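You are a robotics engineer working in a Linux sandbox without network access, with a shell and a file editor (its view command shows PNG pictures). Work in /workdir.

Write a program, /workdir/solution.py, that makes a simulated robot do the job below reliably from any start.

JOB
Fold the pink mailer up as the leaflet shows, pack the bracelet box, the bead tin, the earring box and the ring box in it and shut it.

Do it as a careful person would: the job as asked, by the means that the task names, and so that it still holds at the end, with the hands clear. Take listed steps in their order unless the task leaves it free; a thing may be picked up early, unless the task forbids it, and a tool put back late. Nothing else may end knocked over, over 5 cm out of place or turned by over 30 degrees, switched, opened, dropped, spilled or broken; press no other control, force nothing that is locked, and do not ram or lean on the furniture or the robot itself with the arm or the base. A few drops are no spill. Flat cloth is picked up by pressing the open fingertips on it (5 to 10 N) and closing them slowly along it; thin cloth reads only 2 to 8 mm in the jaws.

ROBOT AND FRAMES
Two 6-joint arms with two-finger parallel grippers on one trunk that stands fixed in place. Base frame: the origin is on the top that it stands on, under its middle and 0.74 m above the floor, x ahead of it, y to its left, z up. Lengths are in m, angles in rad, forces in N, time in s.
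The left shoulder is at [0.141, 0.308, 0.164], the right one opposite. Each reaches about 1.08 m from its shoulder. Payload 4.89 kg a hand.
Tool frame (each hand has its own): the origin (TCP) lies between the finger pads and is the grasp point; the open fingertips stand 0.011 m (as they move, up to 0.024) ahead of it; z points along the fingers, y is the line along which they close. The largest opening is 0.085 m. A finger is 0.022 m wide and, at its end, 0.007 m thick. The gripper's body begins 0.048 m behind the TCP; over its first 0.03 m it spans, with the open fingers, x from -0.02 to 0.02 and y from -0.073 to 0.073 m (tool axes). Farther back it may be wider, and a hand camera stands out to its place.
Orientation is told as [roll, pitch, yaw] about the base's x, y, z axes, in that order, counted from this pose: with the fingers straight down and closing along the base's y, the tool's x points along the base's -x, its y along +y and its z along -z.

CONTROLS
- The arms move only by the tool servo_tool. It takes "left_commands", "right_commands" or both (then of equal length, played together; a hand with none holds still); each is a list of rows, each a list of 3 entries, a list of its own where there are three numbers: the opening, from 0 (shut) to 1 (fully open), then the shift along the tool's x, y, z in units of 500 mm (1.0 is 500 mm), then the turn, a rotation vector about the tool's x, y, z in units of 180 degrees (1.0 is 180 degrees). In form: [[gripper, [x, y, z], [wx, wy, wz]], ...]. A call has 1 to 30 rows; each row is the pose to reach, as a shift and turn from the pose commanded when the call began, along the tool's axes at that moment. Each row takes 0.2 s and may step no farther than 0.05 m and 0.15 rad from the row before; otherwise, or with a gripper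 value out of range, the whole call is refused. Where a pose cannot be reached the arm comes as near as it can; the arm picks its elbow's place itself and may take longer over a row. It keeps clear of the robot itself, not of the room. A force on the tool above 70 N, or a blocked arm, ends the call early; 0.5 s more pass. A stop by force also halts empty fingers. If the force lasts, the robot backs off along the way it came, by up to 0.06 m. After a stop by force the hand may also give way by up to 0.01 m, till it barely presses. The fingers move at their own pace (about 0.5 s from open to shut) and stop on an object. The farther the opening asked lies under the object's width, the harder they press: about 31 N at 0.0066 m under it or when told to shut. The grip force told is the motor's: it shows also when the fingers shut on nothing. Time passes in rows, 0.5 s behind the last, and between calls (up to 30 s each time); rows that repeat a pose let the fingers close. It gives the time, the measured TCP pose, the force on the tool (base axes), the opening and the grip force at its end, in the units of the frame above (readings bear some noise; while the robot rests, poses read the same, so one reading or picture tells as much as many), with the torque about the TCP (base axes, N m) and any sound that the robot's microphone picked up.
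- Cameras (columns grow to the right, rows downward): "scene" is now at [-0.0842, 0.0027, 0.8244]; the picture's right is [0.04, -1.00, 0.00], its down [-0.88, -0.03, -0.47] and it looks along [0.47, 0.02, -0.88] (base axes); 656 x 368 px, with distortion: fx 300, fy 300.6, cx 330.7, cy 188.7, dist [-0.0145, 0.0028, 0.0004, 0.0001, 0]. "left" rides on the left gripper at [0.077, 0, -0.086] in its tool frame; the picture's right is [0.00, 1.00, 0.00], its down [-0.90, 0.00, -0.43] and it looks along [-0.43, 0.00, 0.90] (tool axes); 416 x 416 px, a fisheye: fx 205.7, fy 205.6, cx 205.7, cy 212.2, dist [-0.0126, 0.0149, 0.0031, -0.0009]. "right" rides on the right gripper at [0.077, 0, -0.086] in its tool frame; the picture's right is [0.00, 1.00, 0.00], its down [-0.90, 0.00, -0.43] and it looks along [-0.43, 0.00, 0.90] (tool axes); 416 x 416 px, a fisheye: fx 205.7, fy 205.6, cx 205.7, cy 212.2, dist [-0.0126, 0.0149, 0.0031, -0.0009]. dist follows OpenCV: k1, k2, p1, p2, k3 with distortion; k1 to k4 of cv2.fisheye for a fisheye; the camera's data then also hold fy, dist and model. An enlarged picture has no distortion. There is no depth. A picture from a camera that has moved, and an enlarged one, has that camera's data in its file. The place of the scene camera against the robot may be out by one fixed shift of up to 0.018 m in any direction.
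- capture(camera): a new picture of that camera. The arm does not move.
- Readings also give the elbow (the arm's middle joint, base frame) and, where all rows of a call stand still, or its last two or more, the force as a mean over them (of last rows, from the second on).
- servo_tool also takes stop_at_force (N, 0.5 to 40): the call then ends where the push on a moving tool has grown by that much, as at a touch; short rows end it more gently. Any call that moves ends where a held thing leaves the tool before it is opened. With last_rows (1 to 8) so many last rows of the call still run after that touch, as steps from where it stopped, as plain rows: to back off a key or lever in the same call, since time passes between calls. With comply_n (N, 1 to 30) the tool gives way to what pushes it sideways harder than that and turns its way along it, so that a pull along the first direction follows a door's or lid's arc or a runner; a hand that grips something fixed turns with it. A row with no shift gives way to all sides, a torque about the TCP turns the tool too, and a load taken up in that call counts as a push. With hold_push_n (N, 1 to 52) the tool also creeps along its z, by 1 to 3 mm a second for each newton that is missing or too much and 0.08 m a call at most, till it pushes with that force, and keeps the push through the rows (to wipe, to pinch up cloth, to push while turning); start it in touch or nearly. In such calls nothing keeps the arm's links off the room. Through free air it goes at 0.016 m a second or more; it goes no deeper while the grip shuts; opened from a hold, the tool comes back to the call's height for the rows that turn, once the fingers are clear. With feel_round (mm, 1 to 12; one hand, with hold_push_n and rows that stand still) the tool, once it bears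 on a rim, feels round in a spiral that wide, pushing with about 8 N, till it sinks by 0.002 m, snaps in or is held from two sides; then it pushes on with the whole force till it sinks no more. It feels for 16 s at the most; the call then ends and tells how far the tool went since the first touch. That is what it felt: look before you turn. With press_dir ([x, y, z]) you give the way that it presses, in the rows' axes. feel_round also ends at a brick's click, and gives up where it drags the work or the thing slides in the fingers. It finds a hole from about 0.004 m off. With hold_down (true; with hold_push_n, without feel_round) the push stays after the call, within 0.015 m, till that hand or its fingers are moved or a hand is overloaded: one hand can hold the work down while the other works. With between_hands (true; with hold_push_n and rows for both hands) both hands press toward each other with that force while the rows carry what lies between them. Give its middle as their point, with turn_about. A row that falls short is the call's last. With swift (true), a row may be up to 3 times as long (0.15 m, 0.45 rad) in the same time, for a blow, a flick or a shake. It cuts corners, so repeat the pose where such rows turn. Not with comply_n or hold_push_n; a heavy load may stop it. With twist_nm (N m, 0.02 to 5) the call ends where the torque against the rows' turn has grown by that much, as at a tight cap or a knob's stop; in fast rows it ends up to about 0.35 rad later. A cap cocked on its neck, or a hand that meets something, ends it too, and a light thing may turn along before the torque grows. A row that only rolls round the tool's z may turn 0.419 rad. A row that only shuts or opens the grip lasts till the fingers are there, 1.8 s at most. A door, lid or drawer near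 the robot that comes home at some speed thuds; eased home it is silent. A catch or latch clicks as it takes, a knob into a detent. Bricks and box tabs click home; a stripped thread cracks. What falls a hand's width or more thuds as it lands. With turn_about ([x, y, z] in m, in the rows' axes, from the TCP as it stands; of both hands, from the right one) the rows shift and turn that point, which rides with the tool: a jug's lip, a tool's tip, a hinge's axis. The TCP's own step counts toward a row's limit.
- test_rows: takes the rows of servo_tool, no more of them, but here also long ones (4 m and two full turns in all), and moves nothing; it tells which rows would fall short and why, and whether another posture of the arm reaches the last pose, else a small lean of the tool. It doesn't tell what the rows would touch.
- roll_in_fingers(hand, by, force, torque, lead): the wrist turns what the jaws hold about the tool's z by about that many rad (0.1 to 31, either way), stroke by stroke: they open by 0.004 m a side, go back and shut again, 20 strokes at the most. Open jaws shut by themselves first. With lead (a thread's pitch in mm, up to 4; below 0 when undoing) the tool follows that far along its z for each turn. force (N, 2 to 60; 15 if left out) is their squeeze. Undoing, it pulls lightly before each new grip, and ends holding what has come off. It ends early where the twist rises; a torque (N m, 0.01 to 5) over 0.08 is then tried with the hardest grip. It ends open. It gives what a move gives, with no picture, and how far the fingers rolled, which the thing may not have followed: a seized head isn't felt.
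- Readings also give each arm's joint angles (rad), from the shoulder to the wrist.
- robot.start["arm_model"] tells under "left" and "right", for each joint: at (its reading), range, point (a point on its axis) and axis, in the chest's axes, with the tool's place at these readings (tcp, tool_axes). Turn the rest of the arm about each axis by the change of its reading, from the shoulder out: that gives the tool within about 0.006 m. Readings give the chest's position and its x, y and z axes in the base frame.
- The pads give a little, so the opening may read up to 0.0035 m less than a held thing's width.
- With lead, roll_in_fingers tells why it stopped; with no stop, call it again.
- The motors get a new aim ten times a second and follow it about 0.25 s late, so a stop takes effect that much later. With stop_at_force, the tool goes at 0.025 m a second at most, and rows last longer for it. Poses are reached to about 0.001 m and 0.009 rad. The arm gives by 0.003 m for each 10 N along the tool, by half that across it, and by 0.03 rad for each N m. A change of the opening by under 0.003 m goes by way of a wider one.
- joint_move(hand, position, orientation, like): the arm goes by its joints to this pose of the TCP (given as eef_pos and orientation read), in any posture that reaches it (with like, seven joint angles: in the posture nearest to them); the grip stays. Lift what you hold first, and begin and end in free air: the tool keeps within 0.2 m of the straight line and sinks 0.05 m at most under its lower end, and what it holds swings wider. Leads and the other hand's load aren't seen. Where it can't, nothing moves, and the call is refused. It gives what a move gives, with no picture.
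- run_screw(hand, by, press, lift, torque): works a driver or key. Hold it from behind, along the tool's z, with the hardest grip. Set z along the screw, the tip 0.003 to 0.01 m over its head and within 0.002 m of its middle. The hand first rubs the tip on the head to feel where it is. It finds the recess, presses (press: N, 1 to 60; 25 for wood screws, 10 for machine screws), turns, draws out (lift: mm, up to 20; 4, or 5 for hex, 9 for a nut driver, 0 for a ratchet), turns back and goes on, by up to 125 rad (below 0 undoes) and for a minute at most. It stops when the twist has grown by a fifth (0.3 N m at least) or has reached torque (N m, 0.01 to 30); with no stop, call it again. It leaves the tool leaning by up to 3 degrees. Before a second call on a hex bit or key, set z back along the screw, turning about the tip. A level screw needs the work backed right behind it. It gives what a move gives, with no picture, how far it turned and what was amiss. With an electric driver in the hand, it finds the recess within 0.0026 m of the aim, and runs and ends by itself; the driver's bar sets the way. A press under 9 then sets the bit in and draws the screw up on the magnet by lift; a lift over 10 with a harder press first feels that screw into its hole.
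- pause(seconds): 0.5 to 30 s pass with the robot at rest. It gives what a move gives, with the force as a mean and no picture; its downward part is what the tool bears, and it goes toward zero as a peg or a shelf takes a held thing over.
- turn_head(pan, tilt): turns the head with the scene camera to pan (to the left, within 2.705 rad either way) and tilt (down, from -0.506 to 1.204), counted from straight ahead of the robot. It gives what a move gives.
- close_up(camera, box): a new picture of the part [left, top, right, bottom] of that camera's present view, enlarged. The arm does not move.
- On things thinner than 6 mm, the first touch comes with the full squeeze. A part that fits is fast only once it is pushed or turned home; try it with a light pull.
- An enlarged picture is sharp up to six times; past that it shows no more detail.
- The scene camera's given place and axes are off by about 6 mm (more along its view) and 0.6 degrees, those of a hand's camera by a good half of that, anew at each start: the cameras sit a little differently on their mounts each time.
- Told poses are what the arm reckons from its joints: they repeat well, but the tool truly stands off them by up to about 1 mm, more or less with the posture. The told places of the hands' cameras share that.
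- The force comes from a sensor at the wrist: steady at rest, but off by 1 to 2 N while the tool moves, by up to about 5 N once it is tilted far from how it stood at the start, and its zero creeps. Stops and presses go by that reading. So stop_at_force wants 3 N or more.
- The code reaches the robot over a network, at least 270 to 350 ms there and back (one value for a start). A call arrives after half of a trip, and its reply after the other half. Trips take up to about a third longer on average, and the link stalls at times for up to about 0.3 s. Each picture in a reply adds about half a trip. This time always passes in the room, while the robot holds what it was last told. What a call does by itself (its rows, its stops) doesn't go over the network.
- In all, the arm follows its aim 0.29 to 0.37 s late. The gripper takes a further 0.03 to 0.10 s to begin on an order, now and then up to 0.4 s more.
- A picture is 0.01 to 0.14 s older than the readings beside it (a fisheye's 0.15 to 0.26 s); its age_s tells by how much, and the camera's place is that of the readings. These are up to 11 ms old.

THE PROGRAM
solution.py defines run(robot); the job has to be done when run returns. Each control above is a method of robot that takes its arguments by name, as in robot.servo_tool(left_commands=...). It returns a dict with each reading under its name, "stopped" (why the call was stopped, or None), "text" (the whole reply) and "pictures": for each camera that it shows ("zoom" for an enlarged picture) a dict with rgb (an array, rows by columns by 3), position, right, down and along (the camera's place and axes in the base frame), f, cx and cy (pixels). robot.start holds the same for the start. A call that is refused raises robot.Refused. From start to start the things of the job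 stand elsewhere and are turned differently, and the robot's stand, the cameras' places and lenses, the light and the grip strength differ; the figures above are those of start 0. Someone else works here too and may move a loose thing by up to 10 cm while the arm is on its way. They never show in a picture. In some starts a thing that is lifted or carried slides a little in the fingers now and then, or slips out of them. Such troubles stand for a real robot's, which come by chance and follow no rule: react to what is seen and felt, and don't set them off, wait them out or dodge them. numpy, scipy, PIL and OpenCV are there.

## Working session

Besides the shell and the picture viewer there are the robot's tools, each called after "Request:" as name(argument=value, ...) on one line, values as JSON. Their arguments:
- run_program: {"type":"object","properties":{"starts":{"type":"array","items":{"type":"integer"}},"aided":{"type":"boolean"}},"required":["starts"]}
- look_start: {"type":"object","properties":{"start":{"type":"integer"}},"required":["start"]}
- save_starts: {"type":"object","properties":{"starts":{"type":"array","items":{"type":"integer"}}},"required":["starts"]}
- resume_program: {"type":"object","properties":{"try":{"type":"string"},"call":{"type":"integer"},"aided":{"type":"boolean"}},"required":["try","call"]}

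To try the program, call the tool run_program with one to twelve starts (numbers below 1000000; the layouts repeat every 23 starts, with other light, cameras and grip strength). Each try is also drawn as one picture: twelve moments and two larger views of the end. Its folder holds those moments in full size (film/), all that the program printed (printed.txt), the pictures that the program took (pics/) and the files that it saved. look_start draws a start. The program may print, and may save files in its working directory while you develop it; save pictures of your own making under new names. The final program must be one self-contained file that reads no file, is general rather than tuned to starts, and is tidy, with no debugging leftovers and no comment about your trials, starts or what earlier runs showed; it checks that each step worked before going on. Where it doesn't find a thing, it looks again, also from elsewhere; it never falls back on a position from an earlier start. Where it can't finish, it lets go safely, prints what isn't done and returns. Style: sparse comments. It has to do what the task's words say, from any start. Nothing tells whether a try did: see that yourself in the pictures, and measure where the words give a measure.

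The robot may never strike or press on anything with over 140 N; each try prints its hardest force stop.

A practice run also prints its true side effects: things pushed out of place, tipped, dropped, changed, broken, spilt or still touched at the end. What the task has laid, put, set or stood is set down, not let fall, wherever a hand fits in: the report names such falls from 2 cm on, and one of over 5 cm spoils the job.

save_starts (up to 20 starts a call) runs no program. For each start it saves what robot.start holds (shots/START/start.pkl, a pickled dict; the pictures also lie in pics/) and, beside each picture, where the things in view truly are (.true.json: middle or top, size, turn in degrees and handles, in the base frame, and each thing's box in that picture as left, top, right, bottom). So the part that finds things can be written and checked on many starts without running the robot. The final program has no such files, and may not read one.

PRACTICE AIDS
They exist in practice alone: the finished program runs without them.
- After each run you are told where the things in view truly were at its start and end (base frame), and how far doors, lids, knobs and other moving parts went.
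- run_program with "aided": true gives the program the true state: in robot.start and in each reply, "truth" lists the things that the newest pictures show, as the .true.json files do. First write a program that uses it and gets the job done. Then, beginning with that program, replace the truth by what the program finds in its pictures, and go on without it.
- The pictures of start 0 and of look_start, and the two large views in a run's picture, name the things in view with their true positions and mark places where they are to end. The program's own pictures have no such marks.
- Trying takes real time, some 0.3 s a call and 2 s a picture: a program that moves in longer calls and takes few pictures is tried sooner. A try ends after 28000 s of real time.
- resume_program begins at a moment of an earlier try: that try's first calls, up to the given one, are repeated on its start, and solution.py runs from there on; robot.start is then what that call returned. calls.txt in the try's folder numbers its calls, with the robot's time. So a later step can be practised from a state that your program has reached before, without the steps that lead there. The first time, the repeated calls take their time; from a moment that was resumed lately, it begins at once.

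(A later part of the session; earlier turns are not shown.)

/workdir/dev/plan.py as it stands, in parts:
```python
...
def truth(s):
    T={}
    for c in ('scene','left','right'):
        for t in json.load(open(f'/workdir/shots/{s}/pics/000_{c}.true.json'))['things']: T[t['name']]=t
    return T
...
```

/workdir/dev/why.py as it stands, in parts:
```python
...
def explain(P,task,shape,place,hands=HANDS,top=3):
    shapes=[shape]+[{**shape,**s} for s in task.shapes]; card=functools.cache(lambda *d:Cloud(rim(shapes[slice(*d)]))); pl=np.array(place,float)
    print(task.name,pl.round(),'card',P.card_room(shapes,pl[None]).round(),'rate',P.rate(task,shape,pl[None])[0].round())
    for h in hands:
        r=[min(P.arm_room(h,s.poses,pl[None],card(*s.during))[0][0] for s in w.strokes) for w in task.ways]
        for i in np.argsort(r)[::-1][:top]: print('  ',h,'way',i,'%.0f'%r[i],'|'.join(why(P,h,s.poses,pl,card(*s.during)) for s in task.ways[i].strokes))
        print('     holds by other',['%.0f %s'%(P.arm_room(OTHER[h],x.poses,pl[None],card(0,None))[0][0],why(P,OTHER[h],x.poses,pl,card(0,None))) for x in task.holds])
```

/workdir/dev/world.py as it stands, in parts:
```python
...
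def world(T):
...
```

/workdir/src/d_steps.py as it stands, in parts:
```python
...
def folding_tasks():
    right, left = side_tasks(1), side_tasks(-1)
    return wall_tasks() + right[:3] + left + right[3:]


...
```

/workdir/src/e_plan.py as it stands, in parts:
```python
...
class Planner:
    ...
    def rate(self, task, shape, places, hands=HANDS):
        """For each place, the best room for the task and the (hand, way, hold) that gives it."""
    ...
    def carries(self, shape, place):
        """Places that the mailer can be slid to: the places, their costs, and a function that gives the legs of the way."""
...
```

```bash
cd /workdir; cut -c1-220 runs/037_start12/log.txt | grep -v -E "taken|times; it| pack "; cat /tmp/pa.txt /tmp/pb.txt
```

```text
== bracelet box
214 travel t599/4 [0 0 1 0]  | l[-352.8   94.   115.3] F[-0.7 -0.6  1.1] w64
215 look t599/9 [0 0 1 0]  | l[-352.8   94.   115.3] F[-0.7 -0.6  1.1] w64
     bracelet box [-352.7   94.1   16. ] -28.0 0
220 travel t611/24 [0 0 1 0]  | l[-35.9  -0.  116. ] F[-0.8 -0.1  0.3] w46
221 look t611/29 [0 0 1 0]  | l[-35.9  -0.  116. ] F[-0.8 -0.1  0.3] w46
     bracelet box [-35.2  -0.5 119. ] -90.0 10
   place [ 267. -143.  -76.]
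     bracelet box [-36.4  -1.2  12. ] -91.0 0
     bead tin [-386.4   25.2   17. ] -31.0 0
     earring box [-421.7  -46.3   17. ] -22.0 0
     ring box [-458.1 -117.7   17. ] -30.0 0
== bead tin
228 travel t629/55 [0 0 1 0]  | l[-927.7 -288.4  360.2] F[0.1 0.2 0.3] w55
229 travel t633/61 [0 0 1 0]  | r[-386.7   25.3  115. ] F[ 0.  -0.3  0.4] w74
230 look t633/66 [0 0 1 0]  | r[-386.7   25.3  115. ] F[ 0.  -0.3  0.4] w74
     bead tin [-386.4   25.2   17. ] -31.0 0
235 travel t645/82 [0 0 1 0]  | r[ 30.5  -0.1 115.1] F[0.3 0.3 0.6] w56
236 look t645/87 [0 0 1 0]  | r[ 30.5  -0.1 115.1] F[0.3 0.3 0.6] w56
     bead tin [ 29.3  -2.2 117. ] -91.0 10
   place [ 267. -143.  -76.]
     bracelet box [-44.6  -1.2  12. ] -89.0 0
     bead tin [30.6 -1.4 13. ] -91.0 0
     earring box [-421.7  -46.3   17. ] -22.0 0
     ring box [-458.1 -117.7   17. ] -30.0 0
== earring box
242 travel t657/107 [0 0 1 0]  | r[-422.5  -46.   114.7] F[ 0.2 -0.3  0.1] w70
243 look t657/113 [0 0 1 0]  | r[-422.5  -46.   114.7] F[ 0.2 -0.3  0.1] w70
     earring box [-421.7  -46.3   17. ] -22.0 0
248 travel t668/129 [0 0 1 0]  | r[-35.8   0.1 114.9] F[-0.4 -0.   0.5] w51
249 look t668/134 [0 0 1 0]  | r[-35.8   0.1 114.9] F[-0.4 -0.   0.5] w51
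     earring box [-35.2  -0.5 122. ] -90.0 0
   place [ 266. -140.  -76.]
     bracelet box [-42.7  -1.7  12. ] -89.0 0
     bead tin [31.5 -1.7 13. ] -91.0 0
     earring box [-35.2  -0.5  33. ] -90.0 0
     ring box [-454.9 -117.4   17. ] -30.0 0
== ring box
256 travel t682/157 [0 0 1 0]  | r[ 453.8 -425.1  355.9] F[ 0.1  0.5 -0.5] w60
257 travel t690/165 [0 0 1 0]  | l[-454.6 -117.5  114.8] F[-0.6 -1.3  2.6] w60
258 look t690/170 [0 0 1 0]  | l[-454.6 -117.5  114.8] F[-0.6 -1.3  2.6] w60
     ring box [-454.9 -117.4   17. ] -30.0 0
263 travel t702/188 [0 0 1 0]  | l[ 32.6  -0.7 115.7] F[-1.1 -1.4  0.7] w41
264 look t702/192 [0 0 1 0]  | l[ 32.6  -0.7 115.7] F[-1.1 -1.4  0.7] w41
     ring box [ 32.5  -1.9 120. ] -90.0 0
    > stopped in row 3 (left hand): the force on the tool changed by as much as was asked; the commanded pose now lies on the row's line, as far along as the tool got
   place [ 266. -140.  -76.]
     bracelet box [-42.7  -1.7  12. ] -89.0 0
     bead tin [31.5 -1.7 13. ] -91.0 0
     earring box [-34.2  -0.7  33. ] -90.0 0
     ring box [33.5 -2.2 35. ] -90.0 0
== lid
270 travel t714/208 [0 0 1 0]  | l[-116.8   -8.3  116.9] F[ 0.9  0.3 -0.6] w50
272 travel t724/217 [0 0 1 0]  | r[  0.1 190.5 177.2] F[-0.3  1.8  0. ] w40
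273 hold_down t725/218 [0 0 1 0]  | l[-97.   -8.1  67.6] F[ 0.7  0.1 -1.1] w50
274 hold_down t726/220 [0 0 1 0]  | l[-93.9  -8.6  60.1] F[ 0.8  0.4 -1.1] w50
276 follow t731/227 [3 -1 1 0]  | r[ -0.4 155.8 115.9] F[-0.2  1.4  0.1] w40
277 follow t735/239 [4 -1 1 0] l=42 | r[  0.7  18.  131.8] F[-0.3  1.5  0.8] w40
278 follow t738/249 [4 -1 1 0] l=45 tf=45 | r[  0.6 -29.6 139.4] F[0.2 1.1 0.6] w45
279 follow t742/264 [4 -1 1 0] l=68 tf=114 | r[  0.9 -27.2  77.9] F[ 0.6 -0.2  2.9] w43
280 follow t745/273 [4 -1 1 0] l=91 tf=89 | r[  0.7 -45.5  61.3] F[ 0.4 -0.1  1.5] w43
282 follow t757/295 [4 -1 1 0]  | r[  0.5 -45.6 139. ] F[ 0.5  0.1 -0.2] w44
284 let_go t760/299 [4 -1 1 0]  | l[-115.5   -8.2  112.8] F[ 1.5  0.2 -1. ] w50 r[  0.3 -45.4 138.9] F[0.3 0.1 0.1] w44
    > stopped in row 3 (left hand): the held thing left the tool; the commanded pose is now the measured one
284 let_go t760/299 [4 -1 1 0]  | l[-115.5   -8.2  112.8] F[ 1.5  0.2 -1. ] w50 r[  0.3 -45.4 138.9] F[0.3 0.1 0.1] w44
   place [ 266. -144.  -76.]
     bracelet box [-43.7  -1.5  12. ] -89.0 0
     bead tin [31.8 -0.7 13. ] -90.0 0
     earring box [-35.2  -0.5  33. ] -90.0 0
     ring box [33.7 -1.2 35. ] -90.0 0
286 travel t764/308 [0 0 1 0]  | l[-517.3  256.   355.5] F[ 0.6 -0.1 -0.3] w50
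287 travel t768/312 [0 0 1 0]  | r[298.   53.6 359.8] F[-0.4  0.1 -0.4] w43
288 end t768/316 [0 0 1 0]  | r[298.   53.6 359.8] F[-0.4  0.1 -0.4] w43
{('front ear', 1): 89.5, 'front': 89.2, ('outer', 1): 89.6, ('top', 1): 92.3, ('front ear', -1): 89.5, ('inner', 1): 87.1, ('outer', -1): 89.6, ('back ear', 1): 89.5, 'back': 91.2, ('top', -1): 89.5, 'lid': 91.0, ('wing'
12 [ 247 -132   93] fw:l02(25)
    carry l8*16->[187 -92 -47] bw:l02(10) rbe:r13(5) rfe:r13(5) row:l12(5)
    carry r5*5->[ 267 -152  -77] lbe:l02(22) lfe:l12(5) low:l02(21) liw:l00(8) riw:r00(12) rw:r00(25) lw:l00(25) t:l00(25) bb:l08(19) bt:r08(23) eb:r08(25) rb:l032(22) l:r01(7) 18s
0 [ 221 -152  120] fw:l01(-3)
    carry r8*14->[ 281 -112  -10] bw:l00(15) rbe:r04(12) rfe:l04(19)
    carry r7*7->[ 281 -172  -70] row:r00(7) lbe:l02(20) lfe:l12(7) low:l02(22) liw:l01(22) riw:r04(22) rw:r00(22) lw:l00(22) t:l00(22) bb:l08(13) bt:r08(22) eb:r08(21) rb:r08(22)
    carry r9*2->[ 281 -152  -80] l:r01(16) 20s
2 [ 246 -152   81] fw:l02(25)
    carry r8*7->[ 286 -232   21] bw:l01(8) rbe:l13(8) rfe:l03(8)
    carry l8*10->[ 286 -232  -69] row:r04(16) lbe:l04(16) lfe:l14(14) low:l04(16)
    carry r9*5->[ 286 -152  -79] liw:l00(21) riw:r01(25) rw:r00(25) lw:l00(25) t:l00(25) bb:l08(17) bt:r08(25) eb:r08(25) rb:l08(25) l:l10(15) 19s
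4 [ 216 -151   66] fw:l92(24)
    carry r8*13->[196 -91 -44] bw:l02(10) rbe:r13(8) rfe:r03(16) row:l12(18)
    carry r5*5->[ 276 -151  -74] lbe:l02(15) lfe:l12(5) low:l02(21) liw:l00(7) riw:r01(25) rw:r00(25) lw:l00(25) t:l00(25) bb:l08(15) bt:r08(25) eb:r08(21) rb:r08(24) l:l10(5) 16s
8 [ 234 -122   89] fw:l00(25)
    carry r8*6->[ 294 -182   79] bw:r11(1) rbe:l03(17) rfe:l03(17) row:l02(17)
    carry r8*11->[ 174 -182  179] lbe:l15(15) lfe:l22(15) low:l02(15) liw:l01(15)
    carry l9*11->[ 294 -162  279] riw:r01(19) rw:r00(19) lw:l00(19) t:l00(19) bb:r08(19) bt:r08(19) eb:l08(19) rb:l08(19) l:r01(14) 31s
14 [ 221 -121   57] fw:l03(25)
    carry r8*12->[221 -61 -33] bw:l00(16) rbe:r03(15) rfe:l23(25) row:l02(8)
    carry r6*6->[ 281 -121  -83] lbe:l02(25) lfe:l12(18) low:l02(18) liw:l00(10) riw:r00(5) rw:r00(25) lw:l00(25) t:l00(25) bb:r08(14) bt:r08(25) eb:r020(20) rb:l032(14) l:l10(25) 15s
16 [ 237 -131  103] fw:l02(21)
    carry r9*4->[ 297 -171   83] bw:r01(2) rbe:l03(18) rfe:l03(18) row:l02(18)
    carry r8*10->[ 177 -171  173] lbe:l15(18) lfe:l22(24) low:l02(20) liw:l01(5)
    carry r0*12->[ 277 -151  283] riw:r01(25) rw:r00(25) lw:l00(25) t:l00(25) bb:l08(15) bt:r08(25) eb:l08(25) rb:l08(25) l:r01(11) 20s
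19 [ 217 -123   87] fw:l00(25)
    carry r8*7->[ 277 -223   27] bw:l41(6) rbe:l13(15) rfe:l03(15)
    carry l8*10->[ 277 -223  -63] row:r04(21) lbe:l04(20)
    carry r9*4->[ 297 -163  -83] lfe:l12(18) low:l02(18) liw:l00(18) riw:r01(18) rw:r00(18) lw:l00(18) t:l00(18) bb:l032(18) bt:r08(17) eb:l08(18) rb:l08(18) l:r01(17) 20s
22 [ 217 -175   79] fw:l02(25)
    carry r8*12->[ 277 -175  -11] bw:l01(10) rbe:r04(5) rfe:l04(15)
    carry r8*7->[ 297 -155  -71] row:r00(7) lbe:l02(7) lfe:l12(7) low:l02(7) liw:l00(7) riw:r00(7) rw:r00(7) lw:l00(7) t:l00(7) bb:r08(7) bt:r08(7) eb:l08(7) rb:l08(7) l:l10(7) 18s
1 [  56  175 -106] fw:l90(4)
    carry r2*3->[  96  155 -116] bw:r01(7)
    carry r2*5->[176 155 -76] rbe:r03(18) rfe:r13(8) row:r02(18)
    carry r7*19->[316 155  94] lbe:r04(12) lfe:r14(9) low:r04(12) liw:r00(12)
    carry r4*19->[296 115 274] riw:r04(12) rw:r00(7) lw:l00(6) t:l00(18) bb:l08(21) bt:l08(25) eb:l08(25) rb:l08(25)
    carry r9*3->[256  75 254] l:l10(14) 29s
3 [ 41 151 -83] shove r->[ 34 202 -83] fw:l12(11)
    carry r2*4->[  54  182 -113] bw:r41(6)
    carry r2*13->[ 294  242 -113] rbe:r04(7) rfe:r14(7) row:r04(7) lbe:l14(7) lfe:l04(7) low:l04(7) liw:l00(7)
    carry r4*4->[ 274  182 -103] riw:r04(22) rw:r00(15) lw:l00(11) t:l00(25) bb:l08(14) bt:l00(25) eb:l00(25) rb:l08(25)
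    carry r8*4->[214 182 -83] l:l10(17) 25s
5 [ 96 150 -95] shove l->[ 99 185 -95] fw:l90(12)
    carry r2*3->[  79  165 -115] bw:r21(3)
    carry r2*12->[ 299  245 -115] rbe:r04(19) rfe:r14(6) row:r04(19) lbe:l14(13) lfe:l04(19) low:l04(19) liw:l01(19)
    carry r4*3->[299 205 -95] riw:r04(18) rw:r00(5) lw:l00(6) t:l00(14) bb:l08(18) bt:l00(25) eb:r032(20) rb:l020(13)
    carry r8*4->[279 225 -65] l:l10(25) 27s
7 [ 43 153 -78] shove r->[ 30 211 -78] fw:l12(11)
    carry r2*5->[  30  191 -118] bw:r41(3)
    carry l6*9->[110 191 -48] rbe:r03(10) rfe:r03(10) row:r02(10)
    carry l5*7->[210 171  12] lbe:l00(2)
    carry r8*6->[110 131 -18] lfe:l10(13) low:l00(6)
    carry r8*10->[ 250  131 -108] liw:l00(18)
    carry r8*3->[250  91 -88] riw:r04(2) rw:r00(24) lw:l00(14) t:l00(18) bb:l08(14) bt:l08(22) eb:l08(22) rb:l08(22)
    carry r9*4->[210  91 -58] l:l10(18) 24s
11 [ 94 168 -83] shove l->[ 89 203 -83] fw:l92(10)
    carry r2*5->[  49  183 -113] bw:r61(5)
    carry l6*7->[129 163 -63] rbe:r03(18) rfe:r32(6) row:r03(18)
    carry l5*19->[209 123 117] lbe:r02(24) lfe:r12(13) low:r02(10)
    carry r4*14->[249 163 247] liw:l01(23) riw:r04(9) rw:r00(15)
    carry r4*3->[209 143 257] lw:l00(25) t:l00(25) bb:l00(15) bt:r08(23) eb:r08(23) rb:l08(25) l:l10(7) 30s
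15 [ 74 153 -85] shove l->[ 69 204 -85] fw:l92(11)
    carry r2*4->[  49  184 -115] bw:r41(3)
    carry l6*7->[149 164 -65] rbe:r03(16) rfe:r13(16) row:r03(16)
    carry l5*16->[289 204  85] lbe:r02(16) lfe:r12(9) low:r02(16)
    carry r2*17->[249 164 245] liw:l01(24) riw:r04(7) rw:r00(15)
    carry r4*3->[209 124 255] lw:l00(25) t:l00(25) bb:l08(13) bt:l08(25) eb:l08(25) rb:l08(25) l:l10(5) 23s
17 [  71  172 -111] fw:l90(2)
    carry l6*7->[111 152 -61] bw:r42(2) rbe:r03(9)
    carry r4*11->[ 311  232 -111] rfe:r04(14) row:r04(14) lbe:l14(13) lfe:l04(14) low:l04(14) liw:l00(14)
    carry r8*3->[ 291  192 -111] riw:r04(15) rw:r00(9) lw:l00(18) t:r21(13) bb:l00(20) bt:l00(25) eb:l08(23) rb:l08(25)
    carry r8*4->[231 192 -81] l:l10(16) 27s
21 [ 73 159 -81] shove l->[ 64 210 -81] fw:l92(13)
    carry FAILED found no place for the back wall 7s
6 [ 98 136 -87] shove l->[ 94 195 -87] fw:l90(9)
    carry r2*3->[  74  175 -107] bw:r61(5)
    carry l6*7->[114 175 -57] rbe:r03(14) rfe:r13(6) row:r03(14)
    carry l6*18->[234 115 113] lbe:r02(22) lfe:r12(6) low:r02(25)
    carry r4*14->[254 155 243] liw:l00(18) riw:r04(6) rw:r00(12)
    carry r4*3->[214 135 253] lw:l00(25) t:l00(25) bb:l08(15) bt:r08(25) eb:l00(25) rb:l08(25) l:l10(6) 47s
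9 [ 45 180 -87] shove r->[ 43 199 -87] fw:l42(13)
    carry r2*4->[  83  159 -117] bw:r41(2)
    carry l6*6->[143 159 -67] rbe:r03(18) rfe:r33(9) row:r03(18)
    carry l5*16->[283 199  83] lbe:r02(16) lfe:r12(8) low:r02(16)
    carry r4*18->[263 179 253] liw:l00(15) riw:r04(14) rw:r00(17) lw:l00(14) t:l00(25) bb:l08(20) bt:l00(25) eb:r08(25) rb:l08(25)
    carry r8*4->[203 159 283] l:l10(24) 29s
10 [ 45 178 -72] shove l->[ 33 212 -72] fw:l02(4)
    carry r2*5->[  53  192 -112] bw:r61(1)
    carry l6*6->[153 172 -62] rbe:r03(14) rfe:r03(13) row:r02(14)
    carry r6*19->[193 132 118] lbe:r02(15) lfe:r12(15) low:r02(15)
    carry r9*5->[273 112  88] liw:r00(17)
    carry r5*17->[233 -27 -72] riw:r04(14) rw:r00(25) lw:l00(23) t:l00(25) bb:l08(15) bt:l08(25) eb:r08(25) rb:r08(25)
    carry r6*3->[193 -27 -72] l:r01(18) 28s
13 [ 44 156 -96] shove r->[ 47 191 -96] fw:l92(14)
    carry r2*3->[  67  171 -116] bw:r21(2)
    carry r2*7->[167 151 -76] rbe:r03(19) rfe:r13(6) row:r02(19)
    carry r4*13->[227 -88 -96] lbe:l02(13) lfe:l02(10) low:l02(13) liw:l00(13)
    carry r9*4->[287 -68 -66] riw:r01(14) rw:r00(25) lw:l00(25) t:l40(18) bb:l08(14) bt:l08(25) eb:l08(25) rb:l020(20)
    carry r8*3->[247 -68 -46] l:l10(15) 28s
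18 [ 78 163 -60] shove l->[ 51 208 -60] fw:l52(6)
    carry r2*6->[  72  168 -110] bw:r41(5)
    carry l6*6->[132 168 -60] rbe:r03(17) rfe:r13(13) row:r03(17)
    carry l5*17->[272 168 100] lbe:r02(16) lfe:r12(13) low:r02(6)
    carry r9*3->[272 128  90] liw:r00(17)
    carry r7*17->[292  48 -70] riw:r01(14) rw:r00(25) lw:l00(8) t:l40(19) bb:l08(15) bt:l08(25) eb:l08(25) rb:l08(25)
    carry r8*4->[252  48 -40] l:l10(25) 24s
20 [ 85 157 -73] shove l->[ 67 214 -73] fw:l42(8)
    carry r2*5->[  67  174 -113] bw:r41(6)
    carry r2*7->[167 154 -73] rbe:r03(19) rfe:r13(11) row:r03(19)
    carry l5*20->[207 134 117] lbe:r02(14) lfe:r12(10) low:r02(14)
    carry r4*15->[267 154 257] liw:l00(13) riw:r04(10) rw:r00(12) lw:l00(6) t:r21(25) bb:l08(15) bt:l08(25) eb:l08(25) rb:l020(25)
    carry r4*3->[247 114 237] l:r01(15) 23s
```

```bash
cd /workdir; cp -r src bak/src_037; cat > dev/p5.py <<'E'
from why import *
T=folding_tasks()
for s,place in ((21,(64,210,-81)),(10,(33,212,-72))):
    _,P=world(truth(s)); place=np.array(place,float); shape={'front':88}; print(s,truth(s)['mailer leaflet']['centre'],truth(s)['mailer leaflet']['yaw'])
    places,cost,legs=P.carries(shape,place); ok=np.isfinite(cost); print(len(places),ok.sum(),places[ok].min(0),places[ok].max(0))
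    r=P.rate(T[1],shape,places)[0]
    for i in np.argsort(-r)[:6]: print('  all',places[i],r[i].round(),cost[i].round())
    idx=np.flatnonzero(ok); best=idx[np.argsort(-r[idx])[:3]]
    for i in best: explain(P,T[1],shape,places[i],top=2)
E
dev/py dev/p5.py | cut -c1-250
```

```text
21 [0.456, 0.127, 0.133] -99.0
6375 5448 [   4.  -70. -301.] [324. 490. 139.]
  all [244. 170.  99.] -1.0 888.0
  all [ 244.  170. -261.] -1.0 939.0
  all [ 244.  130. -281.] -1.0 944.0
  all [244. 130.  79.] -1.0 837.0
  all [184. 110.  69.] -2.0 799.0
  all [ 184.  110. -291.] -2.0 946.0
back wall [244. 170.  99.] card [5.] rate [-1.]
   left way 0 -1 post=7@1|post=7@0||||self=9@1|self=-1@1|self=11@0
   left way 1 -1 post=9@1|post=-1@6||||self=9@1|self=-1@1|self=11@0
     holds by other ['26 ', '25 ', '17 ']
   right way 4 -54 post=-49@0|post=-58@12|post=-39@0|post=-54@0|post=3@0|post=-30@1|post=-21@0|post=-39@1 card=4@0w1
   right way 6 -54 post=-49@0|post=-58@12|post=-39@0|post=-54@0|post=3@0|post=-41@1|post=-37@0|post=-51@2 card=-14@0w1
     holds by other ['-7 card=-7@1sh', '-12 card=-12@0sh', '9 card=9@1sh']
back wall [ 244.  170. -261.] card [5.] rate [-1.]
   left way 0 -1 post=7@1|post=7@0||||self=9@1|self=-1@1|self=11@0
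   left way 1 -1 post=9@1|post=-1@6||||self=9@1|self=-1@1|self=11@0
     holds by other ['26 ', '25 ', '17 ']
   right way 4 -54 post=-49@0|post=-58@12|post=-39@0|post=-54@0|post=3@0|post=-30@1|post=-21@0|post=-39@1 card=4@0w1
   right way 6 -54 post=-49@0|post=-58@12|post=-39@0|post=-54@0|post=3@0|post=-41@1|post=-37@0|post=-51@2 card=-14@0w1
     holds by other ['-7 card=-7@1sh', '-12 card=-12@0sh', '9 card=9@1sh']
back wall [244. 130.  79.] card [-1.] rate [-1.]
   left way 5 5 |||||self=5@1|self=5@0|self=5@0 card=14@0w1
   left way 7 -3 |||||self=-3@1|self=-1@0|self=-3@0 card=5@0w1
     holds by other ['8 things=8@0', '8 things=8@0', '13 things=13@0']
   right way 4 -31 post=3@0|post=-33@12|post=-3@0|post=5@0||post=-0@1|post=3@0 card=-9@1w1|post=-1@0
   right way 6 -31 post=3@0|post=-33@12|post=-3@0|post=5@0||post=-4@1|post=-6@0 card=1@1w1|post=-20@2 card=-8@0w1
     holds by other ['7 things=8@0 card=7@0sh', '-18 joint=-11@1q6 things=8@0 card=-18@1sh', '13 things=13@0']
10 [0.454, 0.167, 0.133] -84.0
5358 4500 [  -7.  -48. -292.] [273. 492. 148.]
  all [253. 152.  88.] 3.0 854.0
  all [ 253.  152. -272.] 3.0 922.0
  all [  53.  192. -112.] 2.0 515.0
  all [233. 132.  78.] 0.0 834.0
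  all [ 233.  132. -282.] 0.0 933.0
  all [ 233.  192. -262.] -2.0 897.0
back wall [ 253.  152. -272.] card [3.] rate [3.]
   left way 5 11 |post=12@6||||self=12@1|self=11@0|self=13@0 card=11@0w1
   left way 8 8 |self=8@6||||self=12@1|self=11@0|self=13@0 card=11@0w1
     holds by other ['3 things=3@0', '1 things=1@0', '7 things=7@0']
   right way 4 -41 post=-18@0|post=-41@12|post=-9@0|post=-19@0||post=-8@1|post=-2@0 card=14@1w1|post=-16@1 card=8@0w1
   right way 6 -41 post=-18@0|post=-41@12|post=-9@0|post=-19@0||post=-18@1|post=-16@0|post=-29@2 card=-16@0w1
     holds by other ['-1 things=3@0 card=-1@1sh', '-28 joint=13@1q6 things=1@0 card=-28@1sh', '7 things=7@0']
back wall [253. 152.  88.] card [3.] rate [3.]
   left way 5 11 |post=12@6||||self=12@1|self=11@0|self=13@0 card=11@0w1
   left way 8 8 |self=8@6||||self=12@1|self=11@0|self=13@0 card=11@0w1
     holds by other ['3 things=3@0', '1 things=1@0', '7 things=7@0']
   right way 4 -41 post=-18@0|post=-41@12|post=-9@0|post=-19@0||post=-8@1|post=-2@0 card=14@1w1|post=-16@1 card=8@0w1
   right way 6 -41 post=-18@0|post=-41@12|post=-9@0|post=-19@0||post=-18@1|post=-16@0|post=-29@2 card=-16@0w1
     holds by other ['-1 things=3@0 card=-1@1sh', '-28 joint=13@1q6 things=1@0 card=-28@1sh', '7 things=7@0']
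back wall [  53.  192. -112.] card [11.] rate [2.]
   left way 6 27 |||||||
   left way 11 24 |||||||
     holds by other ['-4 card=-4@0w1', '-8 post=-9@1 card=-4@0w1', '9 card=9@0w1']
   right way 6 27 |||||||
   right way 11 24 |||||||
     holds by other ['-52 joint=-28@0q3 self=-52@0 ped=-44@0', '2 self=2@0 card=7@0w1', '-118 joint=-118@0q3 self=-94@0 ped=-104@0']
```

```bash
cd /workdir; ls; wc -l src/*.py dev/*.py
```

```text
bak
dev
log.txt
m1.png
m2.png
pics
runs
shots
solution.py
src
start0
states.json
states.pkl
   262 src/a_geometry.py
    61 src/b_mailer.py
   148 src/c_motion.py
   331 src/d_steps.py
   199 src/e_plan.py
   204 src/h_job.py
    43 dev/base0.py
    74 dev/bot0.py
    81 dev/bot1.py
    34 dev/cal.py
    34 dev/cam.py
    34 dev/clear.py
     5 dev/d1.py
     7 dev/d2.py
     9 dev/dbg.py
    17 dev/diag.py
    23 dev/e.py
    35 dev/e1.py
    35 dev/e12.py
    15 dev/e2.py
    23 dev/e3.py
    12 dev/e4.py
    13 dev/e5.py
     9 dev/f2.py
    37 dev/f3.py
    58 dev/fm.py
     9 dev/ik.py
    86 dev/kin.py
    22 dev/l1.py
    11 dev/l2.py
     8 dev/l3.py
    15 dev/loc.py
    16 dev/lrun.py
    47 dev/lt.py
    81 dev/o1.py
    21 dev/ops.py
     6 dev/p2.py
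     8 dev/p3.py
    10 dev/p4.py
     9 dev/p5.py
    28 dev/plan.py
     6 dev/r1.py
    56 dev/r2.py
    11 dev/r3.py
     9 dev/r4.py
   228 dev/sim.py
   215 dev/sim_tabs.py
    33 dev/t1.py
    45 dev/t2.py
    15 dev/t3.py
     4 dev/v.py
    14 dev/why.py
    14 dev/world.py
    75 dev/x.py
    65 dev/x_old.py
  2970 total
```

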